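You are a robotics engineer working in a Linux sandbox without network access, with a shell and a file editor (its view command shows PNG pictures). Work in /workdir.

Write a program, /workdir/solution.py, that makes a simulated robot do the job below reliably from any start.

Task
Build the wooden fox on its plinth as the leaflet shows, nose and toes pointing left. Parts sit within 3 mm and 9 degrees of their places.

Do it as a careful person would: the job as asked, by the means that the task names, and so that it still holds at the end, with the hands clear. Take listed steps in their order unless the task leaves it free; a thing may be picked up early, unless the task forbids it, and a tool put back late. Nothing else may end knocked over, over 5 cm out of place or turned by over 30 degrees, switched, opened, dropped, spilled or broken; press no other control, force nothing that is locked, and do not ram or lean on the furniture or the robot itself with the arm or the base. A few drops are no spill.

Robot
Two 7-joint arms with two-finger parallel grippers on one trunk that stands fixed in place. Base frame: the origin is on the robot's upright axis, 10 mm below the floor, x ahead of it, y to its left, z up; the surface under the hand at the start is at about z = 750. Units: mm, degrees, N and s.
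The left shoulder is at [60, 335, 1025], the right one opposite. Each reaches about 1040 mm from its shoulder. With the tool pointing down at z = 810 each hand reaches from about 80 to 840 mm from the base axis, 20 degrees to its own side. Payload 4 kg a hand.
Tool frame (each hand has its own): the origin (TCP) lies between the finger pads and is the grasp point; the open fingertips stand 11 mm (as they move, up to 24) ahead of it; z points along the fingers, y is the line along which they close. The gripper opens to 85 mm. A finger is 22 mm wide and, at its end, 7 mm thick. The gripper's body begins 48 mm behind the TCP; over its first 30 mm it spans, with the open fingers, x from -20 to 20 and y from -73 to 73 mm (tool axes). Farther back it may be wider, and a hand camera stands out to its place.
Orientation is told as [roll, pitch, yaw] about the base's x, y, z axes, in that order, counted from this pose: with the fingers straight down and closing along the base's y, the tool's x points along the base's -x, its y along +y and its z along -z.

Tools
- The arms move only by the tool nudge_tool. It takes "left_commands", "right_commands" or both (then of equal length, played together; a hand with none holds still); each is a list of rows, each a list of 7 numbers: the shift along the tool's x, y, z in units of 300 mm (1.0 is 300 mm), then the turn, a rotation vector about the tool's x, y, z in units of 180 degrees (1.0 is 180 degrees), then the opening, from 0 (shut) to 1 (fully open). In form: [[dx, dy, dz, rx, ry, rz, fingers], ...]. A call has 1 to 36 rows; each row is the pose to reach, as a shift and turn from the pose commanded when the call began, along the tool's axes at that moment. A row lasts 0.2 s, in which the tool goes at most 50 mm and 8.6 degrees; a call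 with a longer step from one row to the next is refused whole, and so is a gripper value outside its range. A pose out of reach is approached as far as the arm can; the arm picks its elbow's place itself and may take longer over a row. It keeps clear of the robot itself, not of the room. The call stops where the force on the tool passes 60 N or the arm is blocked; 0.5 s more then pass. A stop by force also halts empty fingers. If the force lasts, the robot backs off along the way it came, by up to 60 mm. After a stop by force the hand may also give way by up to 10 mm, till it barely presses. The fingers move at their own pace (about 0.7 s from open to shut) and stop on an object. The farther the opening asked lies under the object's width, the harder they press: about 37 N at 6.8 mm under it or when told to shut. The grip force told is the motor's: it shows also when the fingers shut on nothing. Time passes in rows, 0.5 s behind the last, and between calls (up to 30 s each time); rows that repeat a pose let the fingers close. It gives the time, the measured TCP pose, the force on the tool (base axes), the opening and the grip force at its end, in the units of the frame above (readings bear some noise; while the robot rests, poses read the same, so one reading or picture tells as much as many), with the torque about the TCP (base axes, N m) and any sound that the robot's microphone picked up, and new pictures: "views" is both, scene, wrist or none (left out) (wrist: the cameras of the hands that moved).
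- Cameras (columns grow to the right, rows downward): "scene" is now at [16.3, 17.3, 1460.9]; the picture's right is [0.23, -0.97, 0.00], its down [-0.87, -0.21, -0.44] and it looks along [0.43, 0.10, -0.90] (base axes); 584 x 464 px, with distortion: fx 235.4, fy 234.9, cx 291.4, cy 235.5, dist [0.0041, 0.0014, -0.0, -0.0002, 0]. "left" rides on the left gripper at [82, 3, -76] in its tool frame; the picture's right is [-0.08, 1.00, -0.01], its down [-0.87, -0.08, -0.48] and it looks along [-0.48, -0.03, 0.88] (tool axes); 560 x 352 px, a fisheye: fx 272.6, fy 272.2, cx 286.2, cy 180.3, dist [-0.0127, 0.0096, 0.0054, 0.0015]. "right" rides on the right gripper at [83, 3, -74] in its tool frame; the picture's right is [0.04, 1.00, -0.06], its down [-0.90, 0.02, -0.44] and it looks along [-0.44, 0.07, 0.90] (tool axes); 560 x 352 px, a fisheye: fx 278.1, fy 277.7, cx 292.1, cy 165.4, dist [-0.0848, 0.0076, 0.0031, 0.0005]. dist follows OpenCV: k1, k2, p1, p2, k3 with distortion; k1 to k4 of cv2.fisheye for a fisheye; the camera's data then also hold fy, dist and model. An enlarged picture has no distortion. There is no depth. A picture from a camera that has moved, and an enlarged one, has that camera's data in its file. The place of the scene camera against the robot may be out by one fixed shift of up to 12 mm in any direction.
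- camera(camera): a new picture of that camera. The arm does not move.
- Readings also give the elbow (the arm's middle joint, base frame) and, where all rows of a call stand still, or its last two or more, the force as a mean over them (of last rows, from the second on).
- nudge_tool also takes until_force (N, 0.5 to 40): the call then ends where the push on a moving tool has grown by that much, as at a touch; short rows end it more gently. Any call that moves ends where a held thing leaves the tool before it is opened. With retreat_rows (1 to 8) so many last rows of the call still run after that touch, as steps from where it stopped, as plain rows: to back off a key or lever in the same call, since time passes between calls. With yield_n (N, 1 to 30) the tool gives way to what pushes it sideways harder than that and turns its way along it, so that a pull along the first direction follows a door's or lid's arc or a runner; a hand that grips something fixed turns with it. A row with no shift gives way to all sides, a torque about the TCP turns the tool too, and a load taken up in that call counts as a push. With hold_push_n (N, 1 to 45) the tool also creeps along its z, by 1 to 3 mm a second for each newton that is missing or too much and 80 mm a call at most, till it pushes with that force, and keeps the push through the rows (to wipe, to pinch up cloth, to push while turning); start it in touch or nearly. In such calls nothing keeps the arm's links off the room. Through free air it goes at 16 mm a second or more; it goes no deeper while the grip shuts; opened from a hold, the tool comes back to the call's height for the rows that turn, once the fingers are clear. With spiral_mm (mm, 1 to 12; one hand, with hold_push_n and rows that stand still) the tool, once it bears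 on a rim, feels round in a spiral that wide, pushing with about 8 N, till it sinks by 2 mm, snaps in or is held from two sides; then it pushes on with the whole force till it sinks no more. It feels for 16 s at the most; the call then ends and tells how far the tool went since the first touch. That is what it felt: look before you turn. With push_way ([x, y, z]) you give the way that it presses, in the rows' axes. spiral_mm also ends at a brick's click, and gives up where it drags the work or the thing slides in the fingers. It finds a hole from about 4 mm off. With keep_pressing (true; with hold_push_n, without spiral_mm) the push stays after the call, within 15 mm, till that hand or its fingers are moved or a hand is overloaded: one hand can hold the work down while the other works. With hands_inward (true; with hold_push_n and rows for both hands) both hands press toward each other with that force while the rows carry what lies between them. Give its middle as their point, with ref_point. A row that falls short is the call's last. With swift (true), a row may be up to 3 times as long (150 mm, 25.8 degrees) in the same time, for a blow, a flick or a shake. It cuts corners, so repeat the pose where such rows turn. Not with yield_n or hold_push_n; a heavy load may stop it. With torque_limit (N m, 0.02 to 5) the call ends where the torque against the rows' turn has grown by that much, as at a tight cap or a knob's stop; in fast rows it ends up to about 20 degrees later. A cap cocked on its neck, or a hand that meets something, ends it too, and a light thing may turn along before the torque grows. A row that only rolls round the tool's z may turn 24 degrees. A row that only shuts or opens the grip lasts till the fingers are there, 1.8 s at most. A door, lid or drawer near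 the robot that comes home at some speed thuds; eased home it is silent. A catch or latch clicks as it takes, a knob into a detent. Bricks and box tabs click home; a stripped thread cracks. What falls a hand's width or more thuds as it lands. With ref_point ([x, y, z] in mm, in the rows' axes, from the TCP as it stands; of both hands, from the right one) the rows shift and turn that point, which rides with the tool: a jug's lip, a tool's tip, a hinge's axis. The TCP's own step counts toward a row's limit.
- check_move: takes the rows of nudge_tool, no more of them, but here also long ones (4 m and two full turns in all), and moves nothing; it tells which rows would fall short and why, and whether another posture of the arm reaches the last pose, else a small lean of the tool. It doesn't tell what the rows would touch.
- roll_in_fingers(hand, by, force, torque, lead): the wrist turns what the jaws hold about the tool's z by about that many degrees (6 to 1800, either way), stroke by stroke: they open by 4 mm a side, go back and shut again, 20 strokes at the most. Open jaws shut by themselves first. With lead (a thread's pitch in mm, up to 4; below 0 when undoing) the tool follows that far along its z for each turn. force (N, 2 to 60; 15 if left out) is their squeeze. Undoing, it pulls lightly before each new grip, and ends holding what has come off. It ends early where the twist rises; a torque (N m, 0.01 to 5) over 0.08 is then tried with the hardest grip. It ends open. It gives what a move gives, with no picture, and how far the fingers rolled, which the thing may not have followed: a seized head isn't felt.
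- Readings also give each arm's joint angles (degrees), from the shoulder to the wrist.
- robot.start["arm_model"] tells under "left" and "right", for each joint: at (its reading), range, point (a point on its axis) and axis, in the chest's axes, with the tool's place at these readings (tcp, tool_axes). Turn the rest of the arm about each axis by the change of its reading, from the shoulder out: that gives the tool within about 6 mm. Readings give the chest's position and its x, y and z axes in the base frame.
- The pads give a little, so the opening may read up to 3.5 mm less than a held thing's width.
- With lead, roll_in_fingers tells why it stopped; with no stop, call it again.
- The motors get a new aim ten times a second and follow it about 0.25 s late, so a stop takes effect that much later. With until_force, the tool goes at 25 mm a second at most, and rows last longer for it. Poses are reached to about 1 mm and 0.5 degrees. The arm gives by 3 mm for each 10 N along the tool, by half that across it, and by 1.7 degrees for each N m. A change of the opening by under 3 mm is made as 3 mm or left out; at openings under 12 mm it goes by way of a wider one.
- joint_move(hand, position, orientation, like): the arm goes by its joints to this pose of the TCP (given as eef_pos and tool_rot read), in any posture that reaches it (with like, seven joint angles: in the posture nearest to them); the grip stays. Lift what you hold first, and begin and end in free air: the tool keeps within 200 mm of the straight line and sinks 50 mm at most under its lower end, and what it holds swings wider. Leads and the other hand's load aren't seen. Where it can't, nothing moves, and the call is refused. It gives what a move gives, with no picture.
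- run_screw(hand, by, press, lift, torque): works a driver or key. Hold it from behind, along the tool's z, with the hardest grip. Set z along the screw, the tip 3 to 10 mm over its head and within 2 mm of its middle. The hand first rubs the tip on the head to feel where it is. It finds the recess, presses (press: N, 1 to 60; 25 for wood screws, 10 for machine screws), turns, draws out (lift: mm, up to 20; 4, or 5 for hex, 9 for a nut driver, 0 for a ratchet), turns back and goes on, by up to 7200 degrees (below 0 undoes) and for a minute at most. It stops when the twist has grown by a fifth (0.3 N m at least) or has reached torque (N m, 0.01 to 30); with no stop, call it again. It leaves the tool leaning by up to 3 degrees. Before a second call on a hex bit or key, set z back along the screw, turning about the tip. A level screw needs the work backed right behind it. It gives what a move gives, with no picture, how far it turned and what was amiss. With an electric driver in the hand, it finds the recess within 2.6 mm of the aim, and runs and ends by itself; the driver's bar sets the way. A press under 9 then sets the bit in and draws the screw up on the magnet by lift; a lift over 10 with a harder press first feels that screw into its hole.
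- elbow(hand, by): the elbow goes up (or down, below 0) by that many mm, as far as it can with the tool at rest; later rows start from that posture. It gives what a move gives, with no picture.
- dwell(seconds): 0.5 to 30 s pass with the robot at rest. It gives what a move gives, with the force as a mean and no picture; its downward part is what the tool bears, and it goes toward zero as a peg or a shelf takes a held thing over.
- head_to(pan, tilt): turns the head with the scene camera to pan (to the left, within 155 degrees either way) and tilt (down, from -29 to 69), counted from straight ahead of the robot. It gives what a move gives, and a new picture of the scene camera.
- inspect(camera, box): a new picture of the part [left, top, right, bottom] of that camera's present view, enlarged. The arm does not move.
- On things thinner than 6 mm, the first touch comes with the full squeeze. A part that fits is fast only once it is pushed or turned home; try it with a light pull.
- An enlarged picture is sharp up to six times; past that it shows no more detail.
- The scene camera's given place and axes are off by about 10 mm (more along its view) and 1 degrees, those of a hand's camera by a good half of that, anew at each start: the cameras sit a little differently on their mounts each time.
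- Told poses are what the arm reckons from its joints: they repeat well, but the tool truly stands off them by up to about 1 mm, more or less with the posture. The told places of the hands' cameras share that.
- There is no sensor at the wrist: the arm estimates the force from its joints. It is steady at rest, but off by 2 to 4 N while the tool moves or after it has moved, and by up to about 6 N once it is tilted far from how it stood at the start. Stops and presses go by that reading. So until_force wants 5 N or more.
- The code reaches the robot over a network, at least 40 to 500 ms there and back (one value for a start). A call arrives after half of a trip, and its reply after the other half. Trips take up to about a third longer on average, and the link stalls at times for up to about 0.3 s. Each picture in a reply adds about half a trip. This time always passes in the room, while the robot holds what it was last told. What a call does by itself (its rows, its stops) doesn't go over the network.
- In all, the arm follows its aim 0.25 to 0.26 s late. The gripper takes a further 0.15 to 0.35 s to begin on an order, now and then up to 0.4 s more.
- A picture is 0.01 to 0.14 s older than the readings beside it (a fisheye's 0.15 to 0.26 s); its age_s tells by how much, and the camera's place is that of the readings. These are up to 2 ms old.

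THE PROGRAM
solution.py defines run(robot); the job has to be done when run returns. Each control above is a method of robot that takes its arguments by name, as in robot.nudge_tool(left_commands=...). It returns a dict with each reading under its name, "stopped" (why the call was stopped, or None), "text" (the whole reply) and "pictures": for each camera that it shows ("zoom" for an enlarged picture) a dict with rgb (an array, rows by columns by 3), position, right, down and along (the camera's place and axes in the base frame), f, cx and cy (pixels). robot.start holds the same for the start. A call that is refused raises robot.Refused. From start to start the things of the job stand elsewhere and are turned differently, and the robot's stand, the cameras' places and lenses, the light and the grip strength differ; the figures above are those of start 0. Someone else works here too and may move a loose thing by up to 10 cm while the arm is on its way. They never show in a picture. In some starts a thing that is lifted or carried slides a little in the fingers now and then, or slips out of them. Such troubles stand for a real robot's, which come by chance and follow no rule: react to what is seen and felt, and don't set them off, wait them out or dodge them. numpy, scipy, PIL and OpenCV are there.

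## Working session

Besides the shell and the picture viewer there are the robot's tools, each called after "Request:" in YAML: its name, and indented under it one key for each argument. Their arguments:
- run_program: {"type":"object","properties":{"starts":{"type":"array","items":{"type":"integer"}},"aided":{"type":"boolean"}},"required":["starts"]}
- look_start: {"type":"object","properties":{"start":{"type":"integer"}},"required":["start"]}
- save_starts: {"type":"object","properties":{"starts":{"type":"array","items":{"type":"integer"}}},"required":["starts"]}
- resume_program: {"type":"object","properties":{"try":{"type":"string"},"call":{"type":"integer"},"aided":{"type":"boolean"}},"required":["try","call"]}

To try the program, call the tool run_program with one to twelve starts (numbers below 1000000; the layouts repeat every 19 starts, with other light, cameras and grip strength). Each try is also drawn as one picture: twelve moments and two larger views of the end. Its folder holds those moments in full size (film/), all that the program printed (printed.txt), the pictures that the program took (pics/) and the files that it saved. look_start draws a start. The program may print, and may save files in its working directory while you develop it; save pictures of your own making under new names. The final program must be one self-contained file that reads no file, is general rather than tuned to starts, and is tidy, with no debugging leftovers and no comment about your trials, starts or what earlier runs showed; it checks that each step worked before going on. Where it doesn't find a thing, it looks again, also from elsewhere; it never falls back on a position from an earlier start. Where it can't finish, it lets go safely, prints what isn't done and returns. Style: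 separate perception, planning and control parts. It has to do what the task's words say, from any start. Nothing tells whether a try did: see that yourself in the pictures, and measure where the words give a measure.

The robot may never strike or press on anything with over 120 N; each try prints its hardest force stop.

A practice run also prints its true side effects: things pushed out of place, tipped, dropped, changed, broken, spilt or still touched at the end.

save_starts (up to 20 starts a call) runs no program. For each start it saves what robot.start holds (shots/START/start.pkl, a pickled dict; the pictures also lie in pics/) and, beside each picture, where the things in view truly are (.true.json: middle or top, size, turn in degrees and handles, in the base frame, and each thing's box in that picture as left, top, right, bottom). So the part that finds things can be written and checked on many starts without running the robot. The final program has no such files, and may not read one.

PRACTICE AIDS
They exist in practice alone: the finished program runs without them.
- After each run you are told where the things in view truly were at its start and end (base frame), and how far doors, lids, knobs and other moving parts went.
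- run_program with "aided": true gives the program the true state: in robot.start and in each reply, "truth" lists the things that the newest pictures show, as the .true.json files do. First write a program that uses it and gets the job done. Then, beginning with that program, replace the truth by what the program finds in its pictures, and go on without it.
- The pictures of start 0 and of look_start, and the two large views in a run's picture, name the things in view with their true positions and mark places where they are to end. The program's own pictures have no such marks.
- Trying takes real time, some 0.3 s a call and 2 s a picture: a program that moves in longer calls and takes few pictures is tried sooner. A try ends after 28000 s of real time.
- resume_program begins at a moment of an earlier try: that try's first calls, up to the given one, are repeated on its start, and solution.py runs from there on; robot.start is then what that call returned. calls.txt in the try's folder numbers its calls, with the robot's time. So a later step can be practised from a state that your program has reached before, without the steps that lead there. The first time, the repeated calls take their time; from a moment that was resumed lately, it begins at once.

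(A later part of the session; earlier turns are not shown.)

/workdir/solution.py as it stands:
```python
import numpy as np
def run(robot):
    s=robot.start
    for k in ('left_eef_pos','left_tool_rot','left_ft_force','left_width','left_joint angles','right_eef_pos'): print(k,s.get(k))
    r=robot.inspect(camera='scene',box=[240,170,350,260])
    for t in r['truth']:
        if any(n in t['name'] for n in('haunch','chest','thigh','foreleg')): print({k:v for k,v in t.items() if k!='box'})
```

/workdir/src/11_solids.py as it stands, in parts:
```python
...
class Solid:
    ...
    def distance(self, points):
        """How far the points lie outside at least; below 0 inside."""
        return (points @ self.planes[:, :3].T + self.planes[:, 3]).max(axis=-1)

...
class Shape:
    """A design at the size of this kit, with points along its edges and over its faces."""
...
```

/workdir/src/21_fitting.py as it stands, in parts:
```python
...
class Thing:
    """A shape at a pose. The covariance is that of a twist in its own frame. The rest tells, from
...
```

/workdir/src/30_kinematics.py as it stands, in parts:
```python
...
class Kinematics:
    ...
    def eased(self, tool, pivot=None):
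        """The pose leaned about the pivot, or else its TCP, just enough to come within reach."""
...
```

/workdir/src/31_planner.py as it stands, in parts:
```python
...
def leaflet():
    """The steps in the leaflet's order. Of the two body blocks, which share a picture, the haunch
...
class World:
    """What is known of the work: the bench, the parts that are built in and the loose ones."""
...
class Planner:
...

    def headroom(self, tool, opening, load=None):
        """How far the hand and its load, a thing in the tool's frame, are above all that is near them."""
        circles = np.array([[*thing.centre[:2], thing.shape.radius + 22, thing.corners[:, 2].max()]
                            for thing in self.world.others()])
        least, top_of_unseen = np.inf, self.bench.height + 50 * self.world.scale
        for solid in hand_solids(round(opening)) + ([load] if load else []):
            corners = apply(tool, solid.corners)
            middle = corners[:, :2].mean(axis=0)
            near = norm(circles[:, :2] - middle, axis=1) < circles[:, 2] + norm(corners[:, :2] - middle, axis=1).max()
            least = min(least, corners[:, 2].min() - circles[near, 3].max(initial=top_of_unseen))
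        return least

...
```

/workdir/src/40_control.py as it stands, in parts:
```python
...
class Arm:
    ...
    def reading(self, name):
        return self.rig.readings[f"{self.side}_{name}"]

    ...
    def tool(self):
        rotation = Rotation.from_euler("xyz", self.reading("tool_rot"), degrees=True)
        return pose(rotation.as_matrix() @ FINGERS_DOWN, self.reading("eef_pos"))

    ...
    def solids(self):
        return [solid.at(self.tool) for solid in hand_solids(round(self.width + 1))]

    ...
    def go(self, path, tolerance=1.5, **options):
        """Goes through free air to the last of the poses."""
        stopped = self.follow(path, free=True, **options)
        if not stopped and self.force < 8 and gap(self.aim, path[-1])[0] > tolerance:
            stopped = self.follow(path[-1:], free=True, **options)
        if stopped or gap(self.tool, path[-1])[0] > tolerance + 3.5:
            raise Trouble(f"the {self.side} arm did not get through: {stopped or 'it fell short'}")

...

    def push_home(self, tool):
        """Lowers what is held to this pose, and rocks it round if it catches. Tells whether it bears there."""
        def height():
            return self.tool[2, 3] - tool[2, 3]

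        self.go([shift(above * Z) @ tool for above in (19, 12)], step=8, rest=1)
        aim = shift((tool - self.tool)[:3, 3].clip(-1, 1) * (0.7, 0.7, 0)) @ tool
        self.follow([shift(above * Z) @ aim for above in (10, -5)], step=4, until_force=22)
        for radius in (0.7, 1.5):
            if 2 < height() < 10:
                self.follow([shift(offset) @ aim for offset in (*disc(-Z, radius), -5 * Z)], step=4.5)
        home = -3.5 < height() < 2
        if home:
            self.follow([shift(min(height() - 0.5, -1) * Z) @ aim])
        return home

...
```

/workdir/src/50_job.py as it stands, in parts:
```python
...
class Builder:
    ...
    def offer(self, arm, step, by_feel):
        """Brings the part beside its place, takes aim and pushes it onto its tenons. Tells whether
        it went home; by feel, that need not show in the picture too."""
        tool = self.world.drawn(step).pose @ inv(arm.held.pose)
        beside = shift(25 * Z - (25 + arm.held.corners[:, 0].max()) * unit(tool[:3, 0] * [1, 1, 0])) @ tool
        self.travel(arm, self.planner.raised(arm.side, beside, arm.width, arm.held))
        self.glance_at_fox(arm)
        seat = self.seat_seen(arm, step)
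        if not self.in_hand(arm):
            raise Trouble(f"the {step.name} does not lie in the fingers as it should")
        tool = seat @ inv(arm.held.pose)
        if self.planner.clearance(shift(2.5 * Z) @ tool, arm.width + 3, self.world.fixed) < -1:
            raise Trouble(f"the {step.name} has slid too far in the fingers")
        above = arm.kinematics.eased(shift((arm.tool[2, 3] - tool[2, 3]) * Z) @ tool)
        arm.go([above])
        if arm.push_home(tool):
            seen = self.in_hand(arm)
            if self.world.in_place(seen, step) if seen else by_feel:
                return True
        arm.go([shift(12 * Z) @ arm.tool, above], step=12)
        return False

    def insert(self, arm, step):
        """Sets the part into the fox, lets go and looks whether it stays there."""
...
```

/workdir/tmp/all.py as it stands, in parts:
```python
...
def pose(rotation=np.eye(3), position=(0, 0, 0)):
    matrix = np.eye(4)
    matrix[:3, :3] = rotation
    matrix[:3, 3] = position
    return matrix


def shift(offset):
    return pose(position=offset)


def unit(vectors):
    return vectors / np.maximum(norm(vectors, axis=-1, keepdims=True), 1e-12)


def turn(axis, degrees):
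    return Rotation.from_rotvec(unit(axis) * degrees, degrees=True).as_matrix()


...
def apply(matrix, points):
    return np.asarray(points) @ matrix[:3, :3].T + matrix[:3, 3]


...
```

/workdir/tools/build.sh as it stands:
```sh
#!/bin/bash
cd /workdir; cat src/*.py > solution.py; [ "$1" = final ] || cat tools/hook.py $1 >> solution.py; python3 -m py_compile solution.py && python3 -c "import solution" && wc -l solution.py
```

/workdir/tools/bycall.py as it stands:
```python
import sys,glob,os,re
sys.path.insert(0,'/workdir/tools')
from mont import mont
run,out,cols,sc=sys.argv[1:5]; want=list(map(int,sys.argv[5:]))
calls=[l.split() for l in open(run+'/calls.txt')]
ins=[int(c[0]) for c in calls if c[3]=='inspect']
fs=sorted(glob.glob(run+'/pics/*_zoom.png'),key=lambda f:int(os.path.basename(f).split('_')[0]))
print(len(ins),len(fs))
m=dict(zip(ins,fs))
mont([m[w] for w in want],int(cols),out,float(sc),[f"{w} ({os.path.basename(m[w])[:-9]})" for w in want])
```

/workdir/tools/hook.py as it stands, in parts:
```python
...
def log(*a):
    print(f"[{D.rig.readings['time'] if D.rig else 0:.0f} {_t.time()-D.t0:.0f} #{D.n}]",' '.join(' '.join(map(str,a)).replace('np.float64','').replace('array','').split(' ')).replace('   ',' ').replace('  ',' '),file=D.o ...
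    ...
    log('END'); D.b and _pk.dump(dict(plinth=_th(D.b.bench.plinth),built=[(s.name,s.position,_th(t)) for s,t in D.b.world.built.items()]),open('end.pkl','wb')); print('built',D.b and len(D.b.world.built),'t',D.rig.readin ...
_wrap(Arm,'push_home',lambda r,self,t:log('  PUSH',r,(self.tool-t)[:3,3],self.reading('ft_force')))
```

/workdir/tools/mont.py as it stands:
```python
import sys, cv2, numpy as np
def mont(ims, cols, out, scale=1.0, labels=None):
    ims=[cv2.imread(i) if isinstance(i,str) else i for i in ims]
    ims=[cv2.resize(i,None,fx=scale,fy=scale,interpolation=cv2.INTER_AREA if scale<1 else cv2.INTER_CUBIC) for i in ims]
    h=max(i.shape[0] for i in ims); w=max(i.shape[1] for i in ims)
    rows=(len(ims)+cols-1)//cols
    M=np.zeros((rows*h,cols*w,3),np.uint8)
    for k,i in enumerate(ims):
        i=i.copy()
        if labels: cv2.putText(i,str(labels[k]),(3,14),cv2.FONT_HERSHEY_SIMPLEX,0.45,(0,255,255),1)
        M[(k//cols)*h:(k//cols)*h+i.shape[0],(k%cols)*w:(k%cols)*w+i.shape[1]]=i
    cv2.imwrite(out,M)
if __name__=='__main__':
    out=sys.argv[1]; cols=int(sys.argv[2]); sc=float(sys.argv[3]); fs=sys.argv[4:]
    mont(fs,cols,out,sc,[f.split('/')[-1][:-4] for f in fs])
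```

Request:
resume_program:
  try: "032_start930006"
  call: 409
  aided: true

```text
start 930006: the program ran to its end; ended at 679 s after 1 calls; force stops 0; side effects: fox chest is still touched; picture: runs/034_start930006/film.png
truly, at the start (base frame, mm): black paw middle [522.0, -115.0, 767.0], turned -42.0 degrees; black paw middle [577.0, 123.0, 767.0], turned -8.0 degrees; black paw middle [518.0, -233.0, 767.0], turned 9.0 degrees; black paw middle [414.0, -57.0, 767.0], turned 18.0 degrees; foreleg block middle [414.0, 113.0, 769.0], turned 132.0 degrees; foreleg block middle [413.0, 373.0, 769.0], turned 92.0 degrees; thigh block middle [631.0, -282.0, 769.0], turned -31.0 degrees; thigh block middle [518.0, 146.0, 769.0], turned -35.0 degrees; chest block middle [544.0, 343.0, 767.0], turned -63.0 degrees; haunch block middle [640.0, 362.0, 767.0], turned -166.0 degrees; back block middle [730.0, 188.0, 760.0], turned -116.0 degrees; neck block middle [613.0, 429.0, 758.0], turned 5.0 degrees; fox head middle [509.0, -304.0, 769.0], turned 112.0 degrees; fox ear middle [453.0, 319.0, 767.0], turned 177.0 degrees; fox ear middle [437.0, -324.0, 767.0], turned -75.0 degrees; tail block middle [572.0, -177.0, 774.0], turned -145.0 degrees
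truly, at the end (base frame, mm): black paw middle [610.0, 56.0, 786.0], turned -94.0 degrees; black paw middle [570.0, -18.0, 786.0], turned -94.0 degrees; black paw middle [575.0, 58.0, 786.0], turned -94.0 degrees; black paw middle [604.0, -20.0, 786.0], turned -94.0 degrees; foreleg block middle [610.0, 51.0, 811.0], turned -94.0 degrees; foreleg block middle [575.0, 53.0, 811.0], turned 86.0 degrees; thigh block middle [570.0, -20.0, 811.0], turned -94.0 degrees; thigh block middle [605.0, -23.0, 811.0], turned -94.0 degrees; chest block middle [592.0, 45.0, 878.0], turned -94.0 degrees; haunch block middle [588.0, -18.0, 835.0], turned -94.0 degrees; back block middle [730.0, 188.0, 760.0], turned -116.0 degrees; neck block middle [613.0, 429.0, 758.0], turned 5.0 degrees; fox head middle [509.0, -304.0, 769.0], turned 112.0 degrees; fox ear middle [453.0, 319.0, 767.0], turned 177.0 degrees; fox ear middle [437.0, -324.0, 767.0], turned -75.0 degrees; tail block middle [572.0, -177.0, 774.0], turned -145.0 degrees
left_eef_pos [592.5, 46.9, 885.8]
left_tool_rot [0.0, 0.0, -94.2]
left_ft_force [-1.5, 0.1, -0.5]
left_width 51.5
left_joint angles [40.4, 48.9, 27.0, 64.6, -21.2, 71.1, -100.4]
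right_eef_pos [467.5, -334.5, 1079.6]
{'name': 'foreleg block', 'centre': [610.0, 51.0, 811.0], 'size': [21.0, 16.0, 34.0], 'yaw': -94.0, 'tilt': 0, 'foot_top_z': [794.0, 828.0]}
{'name': 'foreleg block', 'centre': [575.0, 53.0, 811.0], 'size': [21.0, 16.0, 34.0], 'yaw': 86.0, 'tilt': 0, 'foot_top_z': [794.0, 828.0]}
{'name': 'thigh block', 'centre': [570.0, -20.0, 811.0], 'size': [30.0, 16.0, 34.0], 'yaw': -94.0, 'tilt': 0, 'foot_top_z': [793.0, 828.0]}
{'name': 'thigh block', 'centre': [605.0, -23.0, 811.0], 'size': [30.0, 16.0, 34.0], 'yaw': -94.0, 'tilt': 0, 'foot_top_z': [793.0, 828.0]}
{'name': 'chest block', 'centre': [592.0, 45.0, 878.0], 'size': [68.0, 52.0, 31.0], 'yaw': -94.0, 'tilt': 0, 'foot_top_z': [862.0, 893.0]}
{'name': 'haunch block', 'centre': [588.0, -18.0, 835.0], 'size': [61.0, 52.0, 31.0], 'yaw': -94.0, 'tilt': 0, 'foot_top_z': [820.0, 851.0]}
```

```bash
cd /workdir && tools/build.sh final && awk '$1>385 && $1<520' runs/032_start930001/calls.txt | awk '{printf "%s:%d:%s ", $1,$2,substr($4,1,1)}'
```

```text
2066 solution.py
386:721:e 387:722:n 388:725:e 389:727:n 390:728:i 391:729:i 392:730:i 393:732:n 394:734:n 395:736:n 396:739:n 397:743:n 398:745:n 399:748:n 400:748:i 401:750:i 402:751:i 403:752:n 404:754:n 405:756:n 406:759:n 407:763:n 408:765:n 409:768:n 410:768:i 411:770:i 412:771:i 413:772:n 414:774:n 415:776:n 416:780:n 417:783:n 418:785:n 419:787:n 420:789:n 421:791:e 422:792:n 423:794:e 424:796:n 425:798:e 426:800:n 427:802:e 428:803:i 429:806:n 430:807:n 431:809:n 432:812:n 433:814:e 434:817:n 435:817:i 436:822:n 437:822:i 438:828:n 439:828:i 440:831:n 441:833:n 442:834:i 443:837:n 444:838:n 445:841:n 446:843:n 447:845:n 448:847:e 449:849:n 450:851:e 451:854:n 452:854:i 453:856:i 454:857:i 455:858:n 456:860:n 457:862:n 458:863:n 459:864:i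 460:866:n 461:867:n 462:868:i 463:871:n 464:873:n 465:875:e 466:877:n 467:878:e 468:879:i 469:881:e 470:884:n 471:885:i 472:888:n 473:890:n 474:893:n 475:895:e 476:898:n 477:900:e 478:900:i 479:902:i 480:902:i 481:904:n 482:906:n 483:908:n 484:909:n 485:909:i 486:912:n 487:913:n 488:914:i 489:916:e 490:920:n 491:922:n 492:925:n 493:925:i 494:928:n 495:929:i 496:932:n 497:934:n 498:938:n 499:940:n 500:940:i 501:942:i 502:943:i 503:944:n 504:946:n 505:948:n 506:949:n 507:950:i 508:952:n 509:954:n 510:954:i 511:959:n 512:961:n 513:963:n 514:965:e 515:967:n 516:969:n 517:970:i 518:973:n 519:975:n 
```

```bash
cd /workdir && awk '$1>360 && $1<386' runs/032_start930001/calls.txt | awk '{printf "%s:%d:%s ", $1,$2,substr($4,1,1)}'; L=$(awk '$1>365 && $1<463 && $4=="inspect"{print $1}' runs/032_start930001/calls.txt); python3 tools/bycall.py runs/032_start930001 tmp/a.png 6 0.38 $L
```

```text
361:674:n 362:674:i 363:676:n 364:678:n 365:679:i 366:682:e 367:684:n 368:685:n 369:687:e 370:689:n 371:692:e 372:694:n 373:696:e 374:698:n 375:700:e 376:700:i 377:704:n 378:705:e 379:706:i 380:709:n 381:711:n 382:712:e 383:715:n 384:717:n 385:718:n 171 171
```

View /workdir/tmp/a.png

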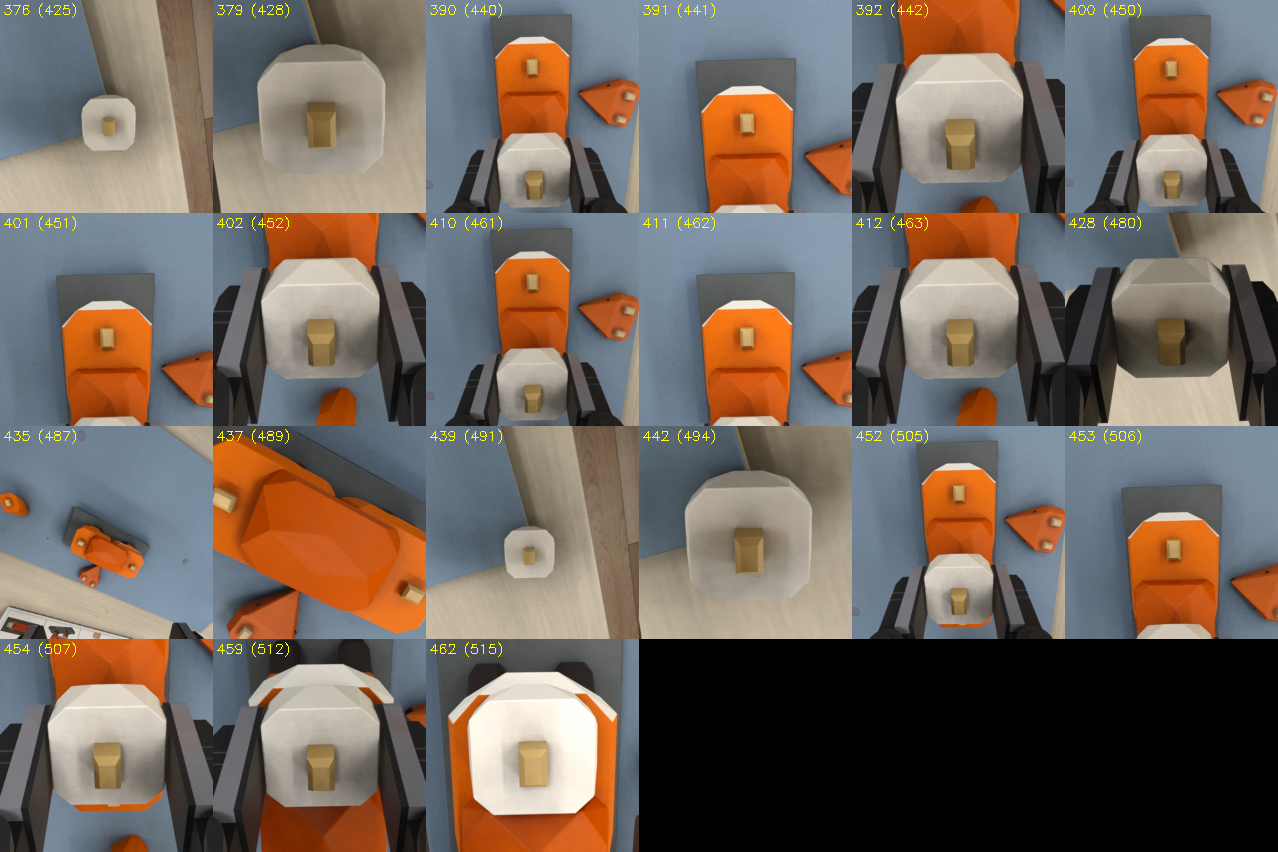

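```bash
cd /workdir && cat tools/ed.py && python3 - <<'E'
import sys; sys.path.insert(0,'tools')
def sub(f,a,b):
    s=open(f).read(); assert s.count(a)==1,(f,a,s.count(a)); open(f,'w').write(s.replace(a,b))
sub('src/31_planner.py','''    def headroom(self, tool, opening, load=None):''','''    def lead_in(self, step):
        """The level shift that keeps the step's part off the edges of close neighbours as it comes down."""
        drawn = self.world.drawn(step)
        close = [thing for thing in self.world.built.values() if abs(thing.pose[2, 3] - drawn.pose[2, 3]) < 5
                 and drawn.solids[0].distance(apply(thing.pose, thing.shape.skin)).min() < 5]
        return sum((4 * unit((drawn.centre - thing.centre) * [1, 1, 0]) for thing in close), np.zeros(3))

    def headroom(self, tool, opening, load=None):''')
sub('src/40_control.py','''    def push_home(self, tool):
        """Lowers what is held to this pose, and rocks it round if it catches. Tells whether it bears there."""''','''    def push_home(self, tool, lead_in):
        """Lowers what is held to this pose, shifted by the lead-in till it is just above the tenons,
        and rocks it round if it catches. Tells whether it bears there."""''')
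sub('src/40_control.py','''        self.go([shift(above * Z) @ tool for above in (19, 12)], step=8, rest=1)
''','''        self.go([shift(18 * Z + lead_in) @ tool, shift(12 * Z) @ tool], step=8, rest=1)
''')
sub('src/50_job.py','''        above = arm.kinematics.eased(shift((arm.tool[2, 3] - tool[2, 3]) * Z) @ tool)
        arm.go([above])
        if arm.push_home(tool):''','''        lead_in = self.planner.lead_in(step)
        above = arm.kinematics.eased(shift((arm.tool[2, 3] - tool[2, 3]) * Z + lead_in) @ tool)
        arm.go([above])
        if arm.push_home(tool, lead_in):''')
sub('tools/hook.py',"lambda r,self,t:log('  PUSH',r,(self.tool-t)[:3,3],self.reading('ft_force'))","lambda r,self,t,l:log('  PUSH',r,(self.tool-t)[:3,3],self.reading('ft_force'),'lead',l)")
E
tools/build.sh && python3 - <<'E'
import pickle, numpy as np, types
import solution as S
class B: pass
b=B(); b.plinth=S.Thing(S.Shape('plinth',S.PLINTH,0.92),S.pose(S.turn(S.Z,-90),[500,0,750]))
w=S.World(b); p=S.Planner(w,{})
for s in S.leaflet():
    print(s.name,p.lead_in(s).round(1)); w.built[s]=w.drawn(s)
for s in S.leaflet():
    t=w.built.pop(s); l=p.lead_in(s)
    if abs(l).max()>0.01: print('again',s.name,l.round(1))
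    w.built[s]=t
E
grep -h "BUILT haunch\|BUILT chest" runs/031*/out.txt | cut -d']' -f2 | sort | head -30
```

```text
def sub(f,*pairs):
    p='/workdir/src/'+f if '/' not in f else f; s=open(p).read()
    for a,b in zip(pairs[::2],pairs[1::2]):
        assert s.count(a)==1,(f,s.count(a),a[:70]); s=s.replace(a,b)
    open(p,'w').write(s)
def between(f,a,b,new):
    p='/workdir/src/'+f; s=open(p).read(); assert s.count(a)==1,(f,a); i=s.index(a); j=s.index(b,i+1) if b else len(s)
    open(p,'w').write(s[:i]+new+s[j:])
2159 solution.py
paw [0. 0. 0.]
paw [0. 0. 0.]
paw [0. 0. 0.]
paw [0. 0. 0.]
foreleg [0. 0. 0.]
foreleg [0. 0. 0.]
thigh [0. 0. 0.]
thigh [0. 0. 0.]
haunch [0. 0. 0.]
chest [0. 4. 0.]
back [0. 0. 0.]
neck [0. 4. 0.]
head [0. 0. 0.]
ear [0. 0. 0.]
ear [0. 0. 0.]
tail [ 0. -4.  0.]
tip [0. 0. 0.]
again haunch [ 0. -4.  0.]
again chest [0. 4. 0.]
again neck [0. 4. 0.]
again tail [ 0. -4.  0.]
  BUILT chest [ 0.01 1.25 -0.76 0.12 0.17 0.14
  BUILT chest [ 0.02 0.13 -0.88 0.14 0.24 -0.02
  BUILT chest [ 0.03 -0.03 -0.86 0.07 0.37 -0.01
  BUILT chest [ 0.15 0.52 -0.51 0.01 0.21 -0.14
  BUILT chest [ 0.2 0.08 -0.65 -0.08 -0.13 0.3 
  BUILT chest [ 0.21 0.23 0.03 0.01 0.27 -0.05
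  BUILT chest [-0.18 0.48 -0.2 0.05 0.35 -0.13
  BUILT chest [-0.22 0.74 -0.21 -0.05 0.1 -0.07
  BUILT chest [-0.22 1.21 -0.61 0.01 0.03 -0.14
  BUILT chest [-0.31 0.69 0.17 -0.08 0.18 0.02
  BUILT chest [-0.31 0.9 0.53 -0.1 0.53 -0.02
  BUILT chest [-0.42 -0.15 -0.57 0.13 0.11 0. 
  BUILT chest [-0.62 0.84 0.27 -0.12 0.12 -0.06
  BUILT chest [-0.9 0.1 0.17 -0.17 0.24 -0.08
  BUILT haunch [ 0.15 1.28 -0.95 0.18 -0.22 -0.2 
  BUILT haunch [ 0.2 0.66 0.06 -0.05 -0.11 0.13
  BUILT haunch [ 0.4 0.13 0.28 0.05 -0.28 -0.1 
  BUILT haunch [ 0.72 0.24 -0.17 0.03 -0.12 0.17
  BUILT haunch [-0.24 0.31 -0.73 0.08 0.02 -0.03
  BUILT haunch [-0.24 0.35 -0.69 0.09 -0.07 -0.06
  BUILT haunch [-0.38 0.97 -0.09 -0.04 -0.19 -0.13
  BUILT haunch [-0.48 -0.26 -0.59 -0.05 -0.06 0.05
  BUILT haunch [-0.51 0.03 0.32 0.05 -0.18 -0.16
  BUILT haunch [-0.51 0.46 0.25 -0.17 -0.1 -0.08
  BUILT haunch [-0.57 0.15 -0.52 -0.03 -0.27 0.11
  BUILT haunch [-0.57 0.35 -0.02 0.01 0.02 -0.12
  BUILT haunch [-0.72 0.54 -0.34 0.03 -0.09 0.05
  BUILT haunch [-0.79 0.32 -0.47 0. -0.15 -0.01
```

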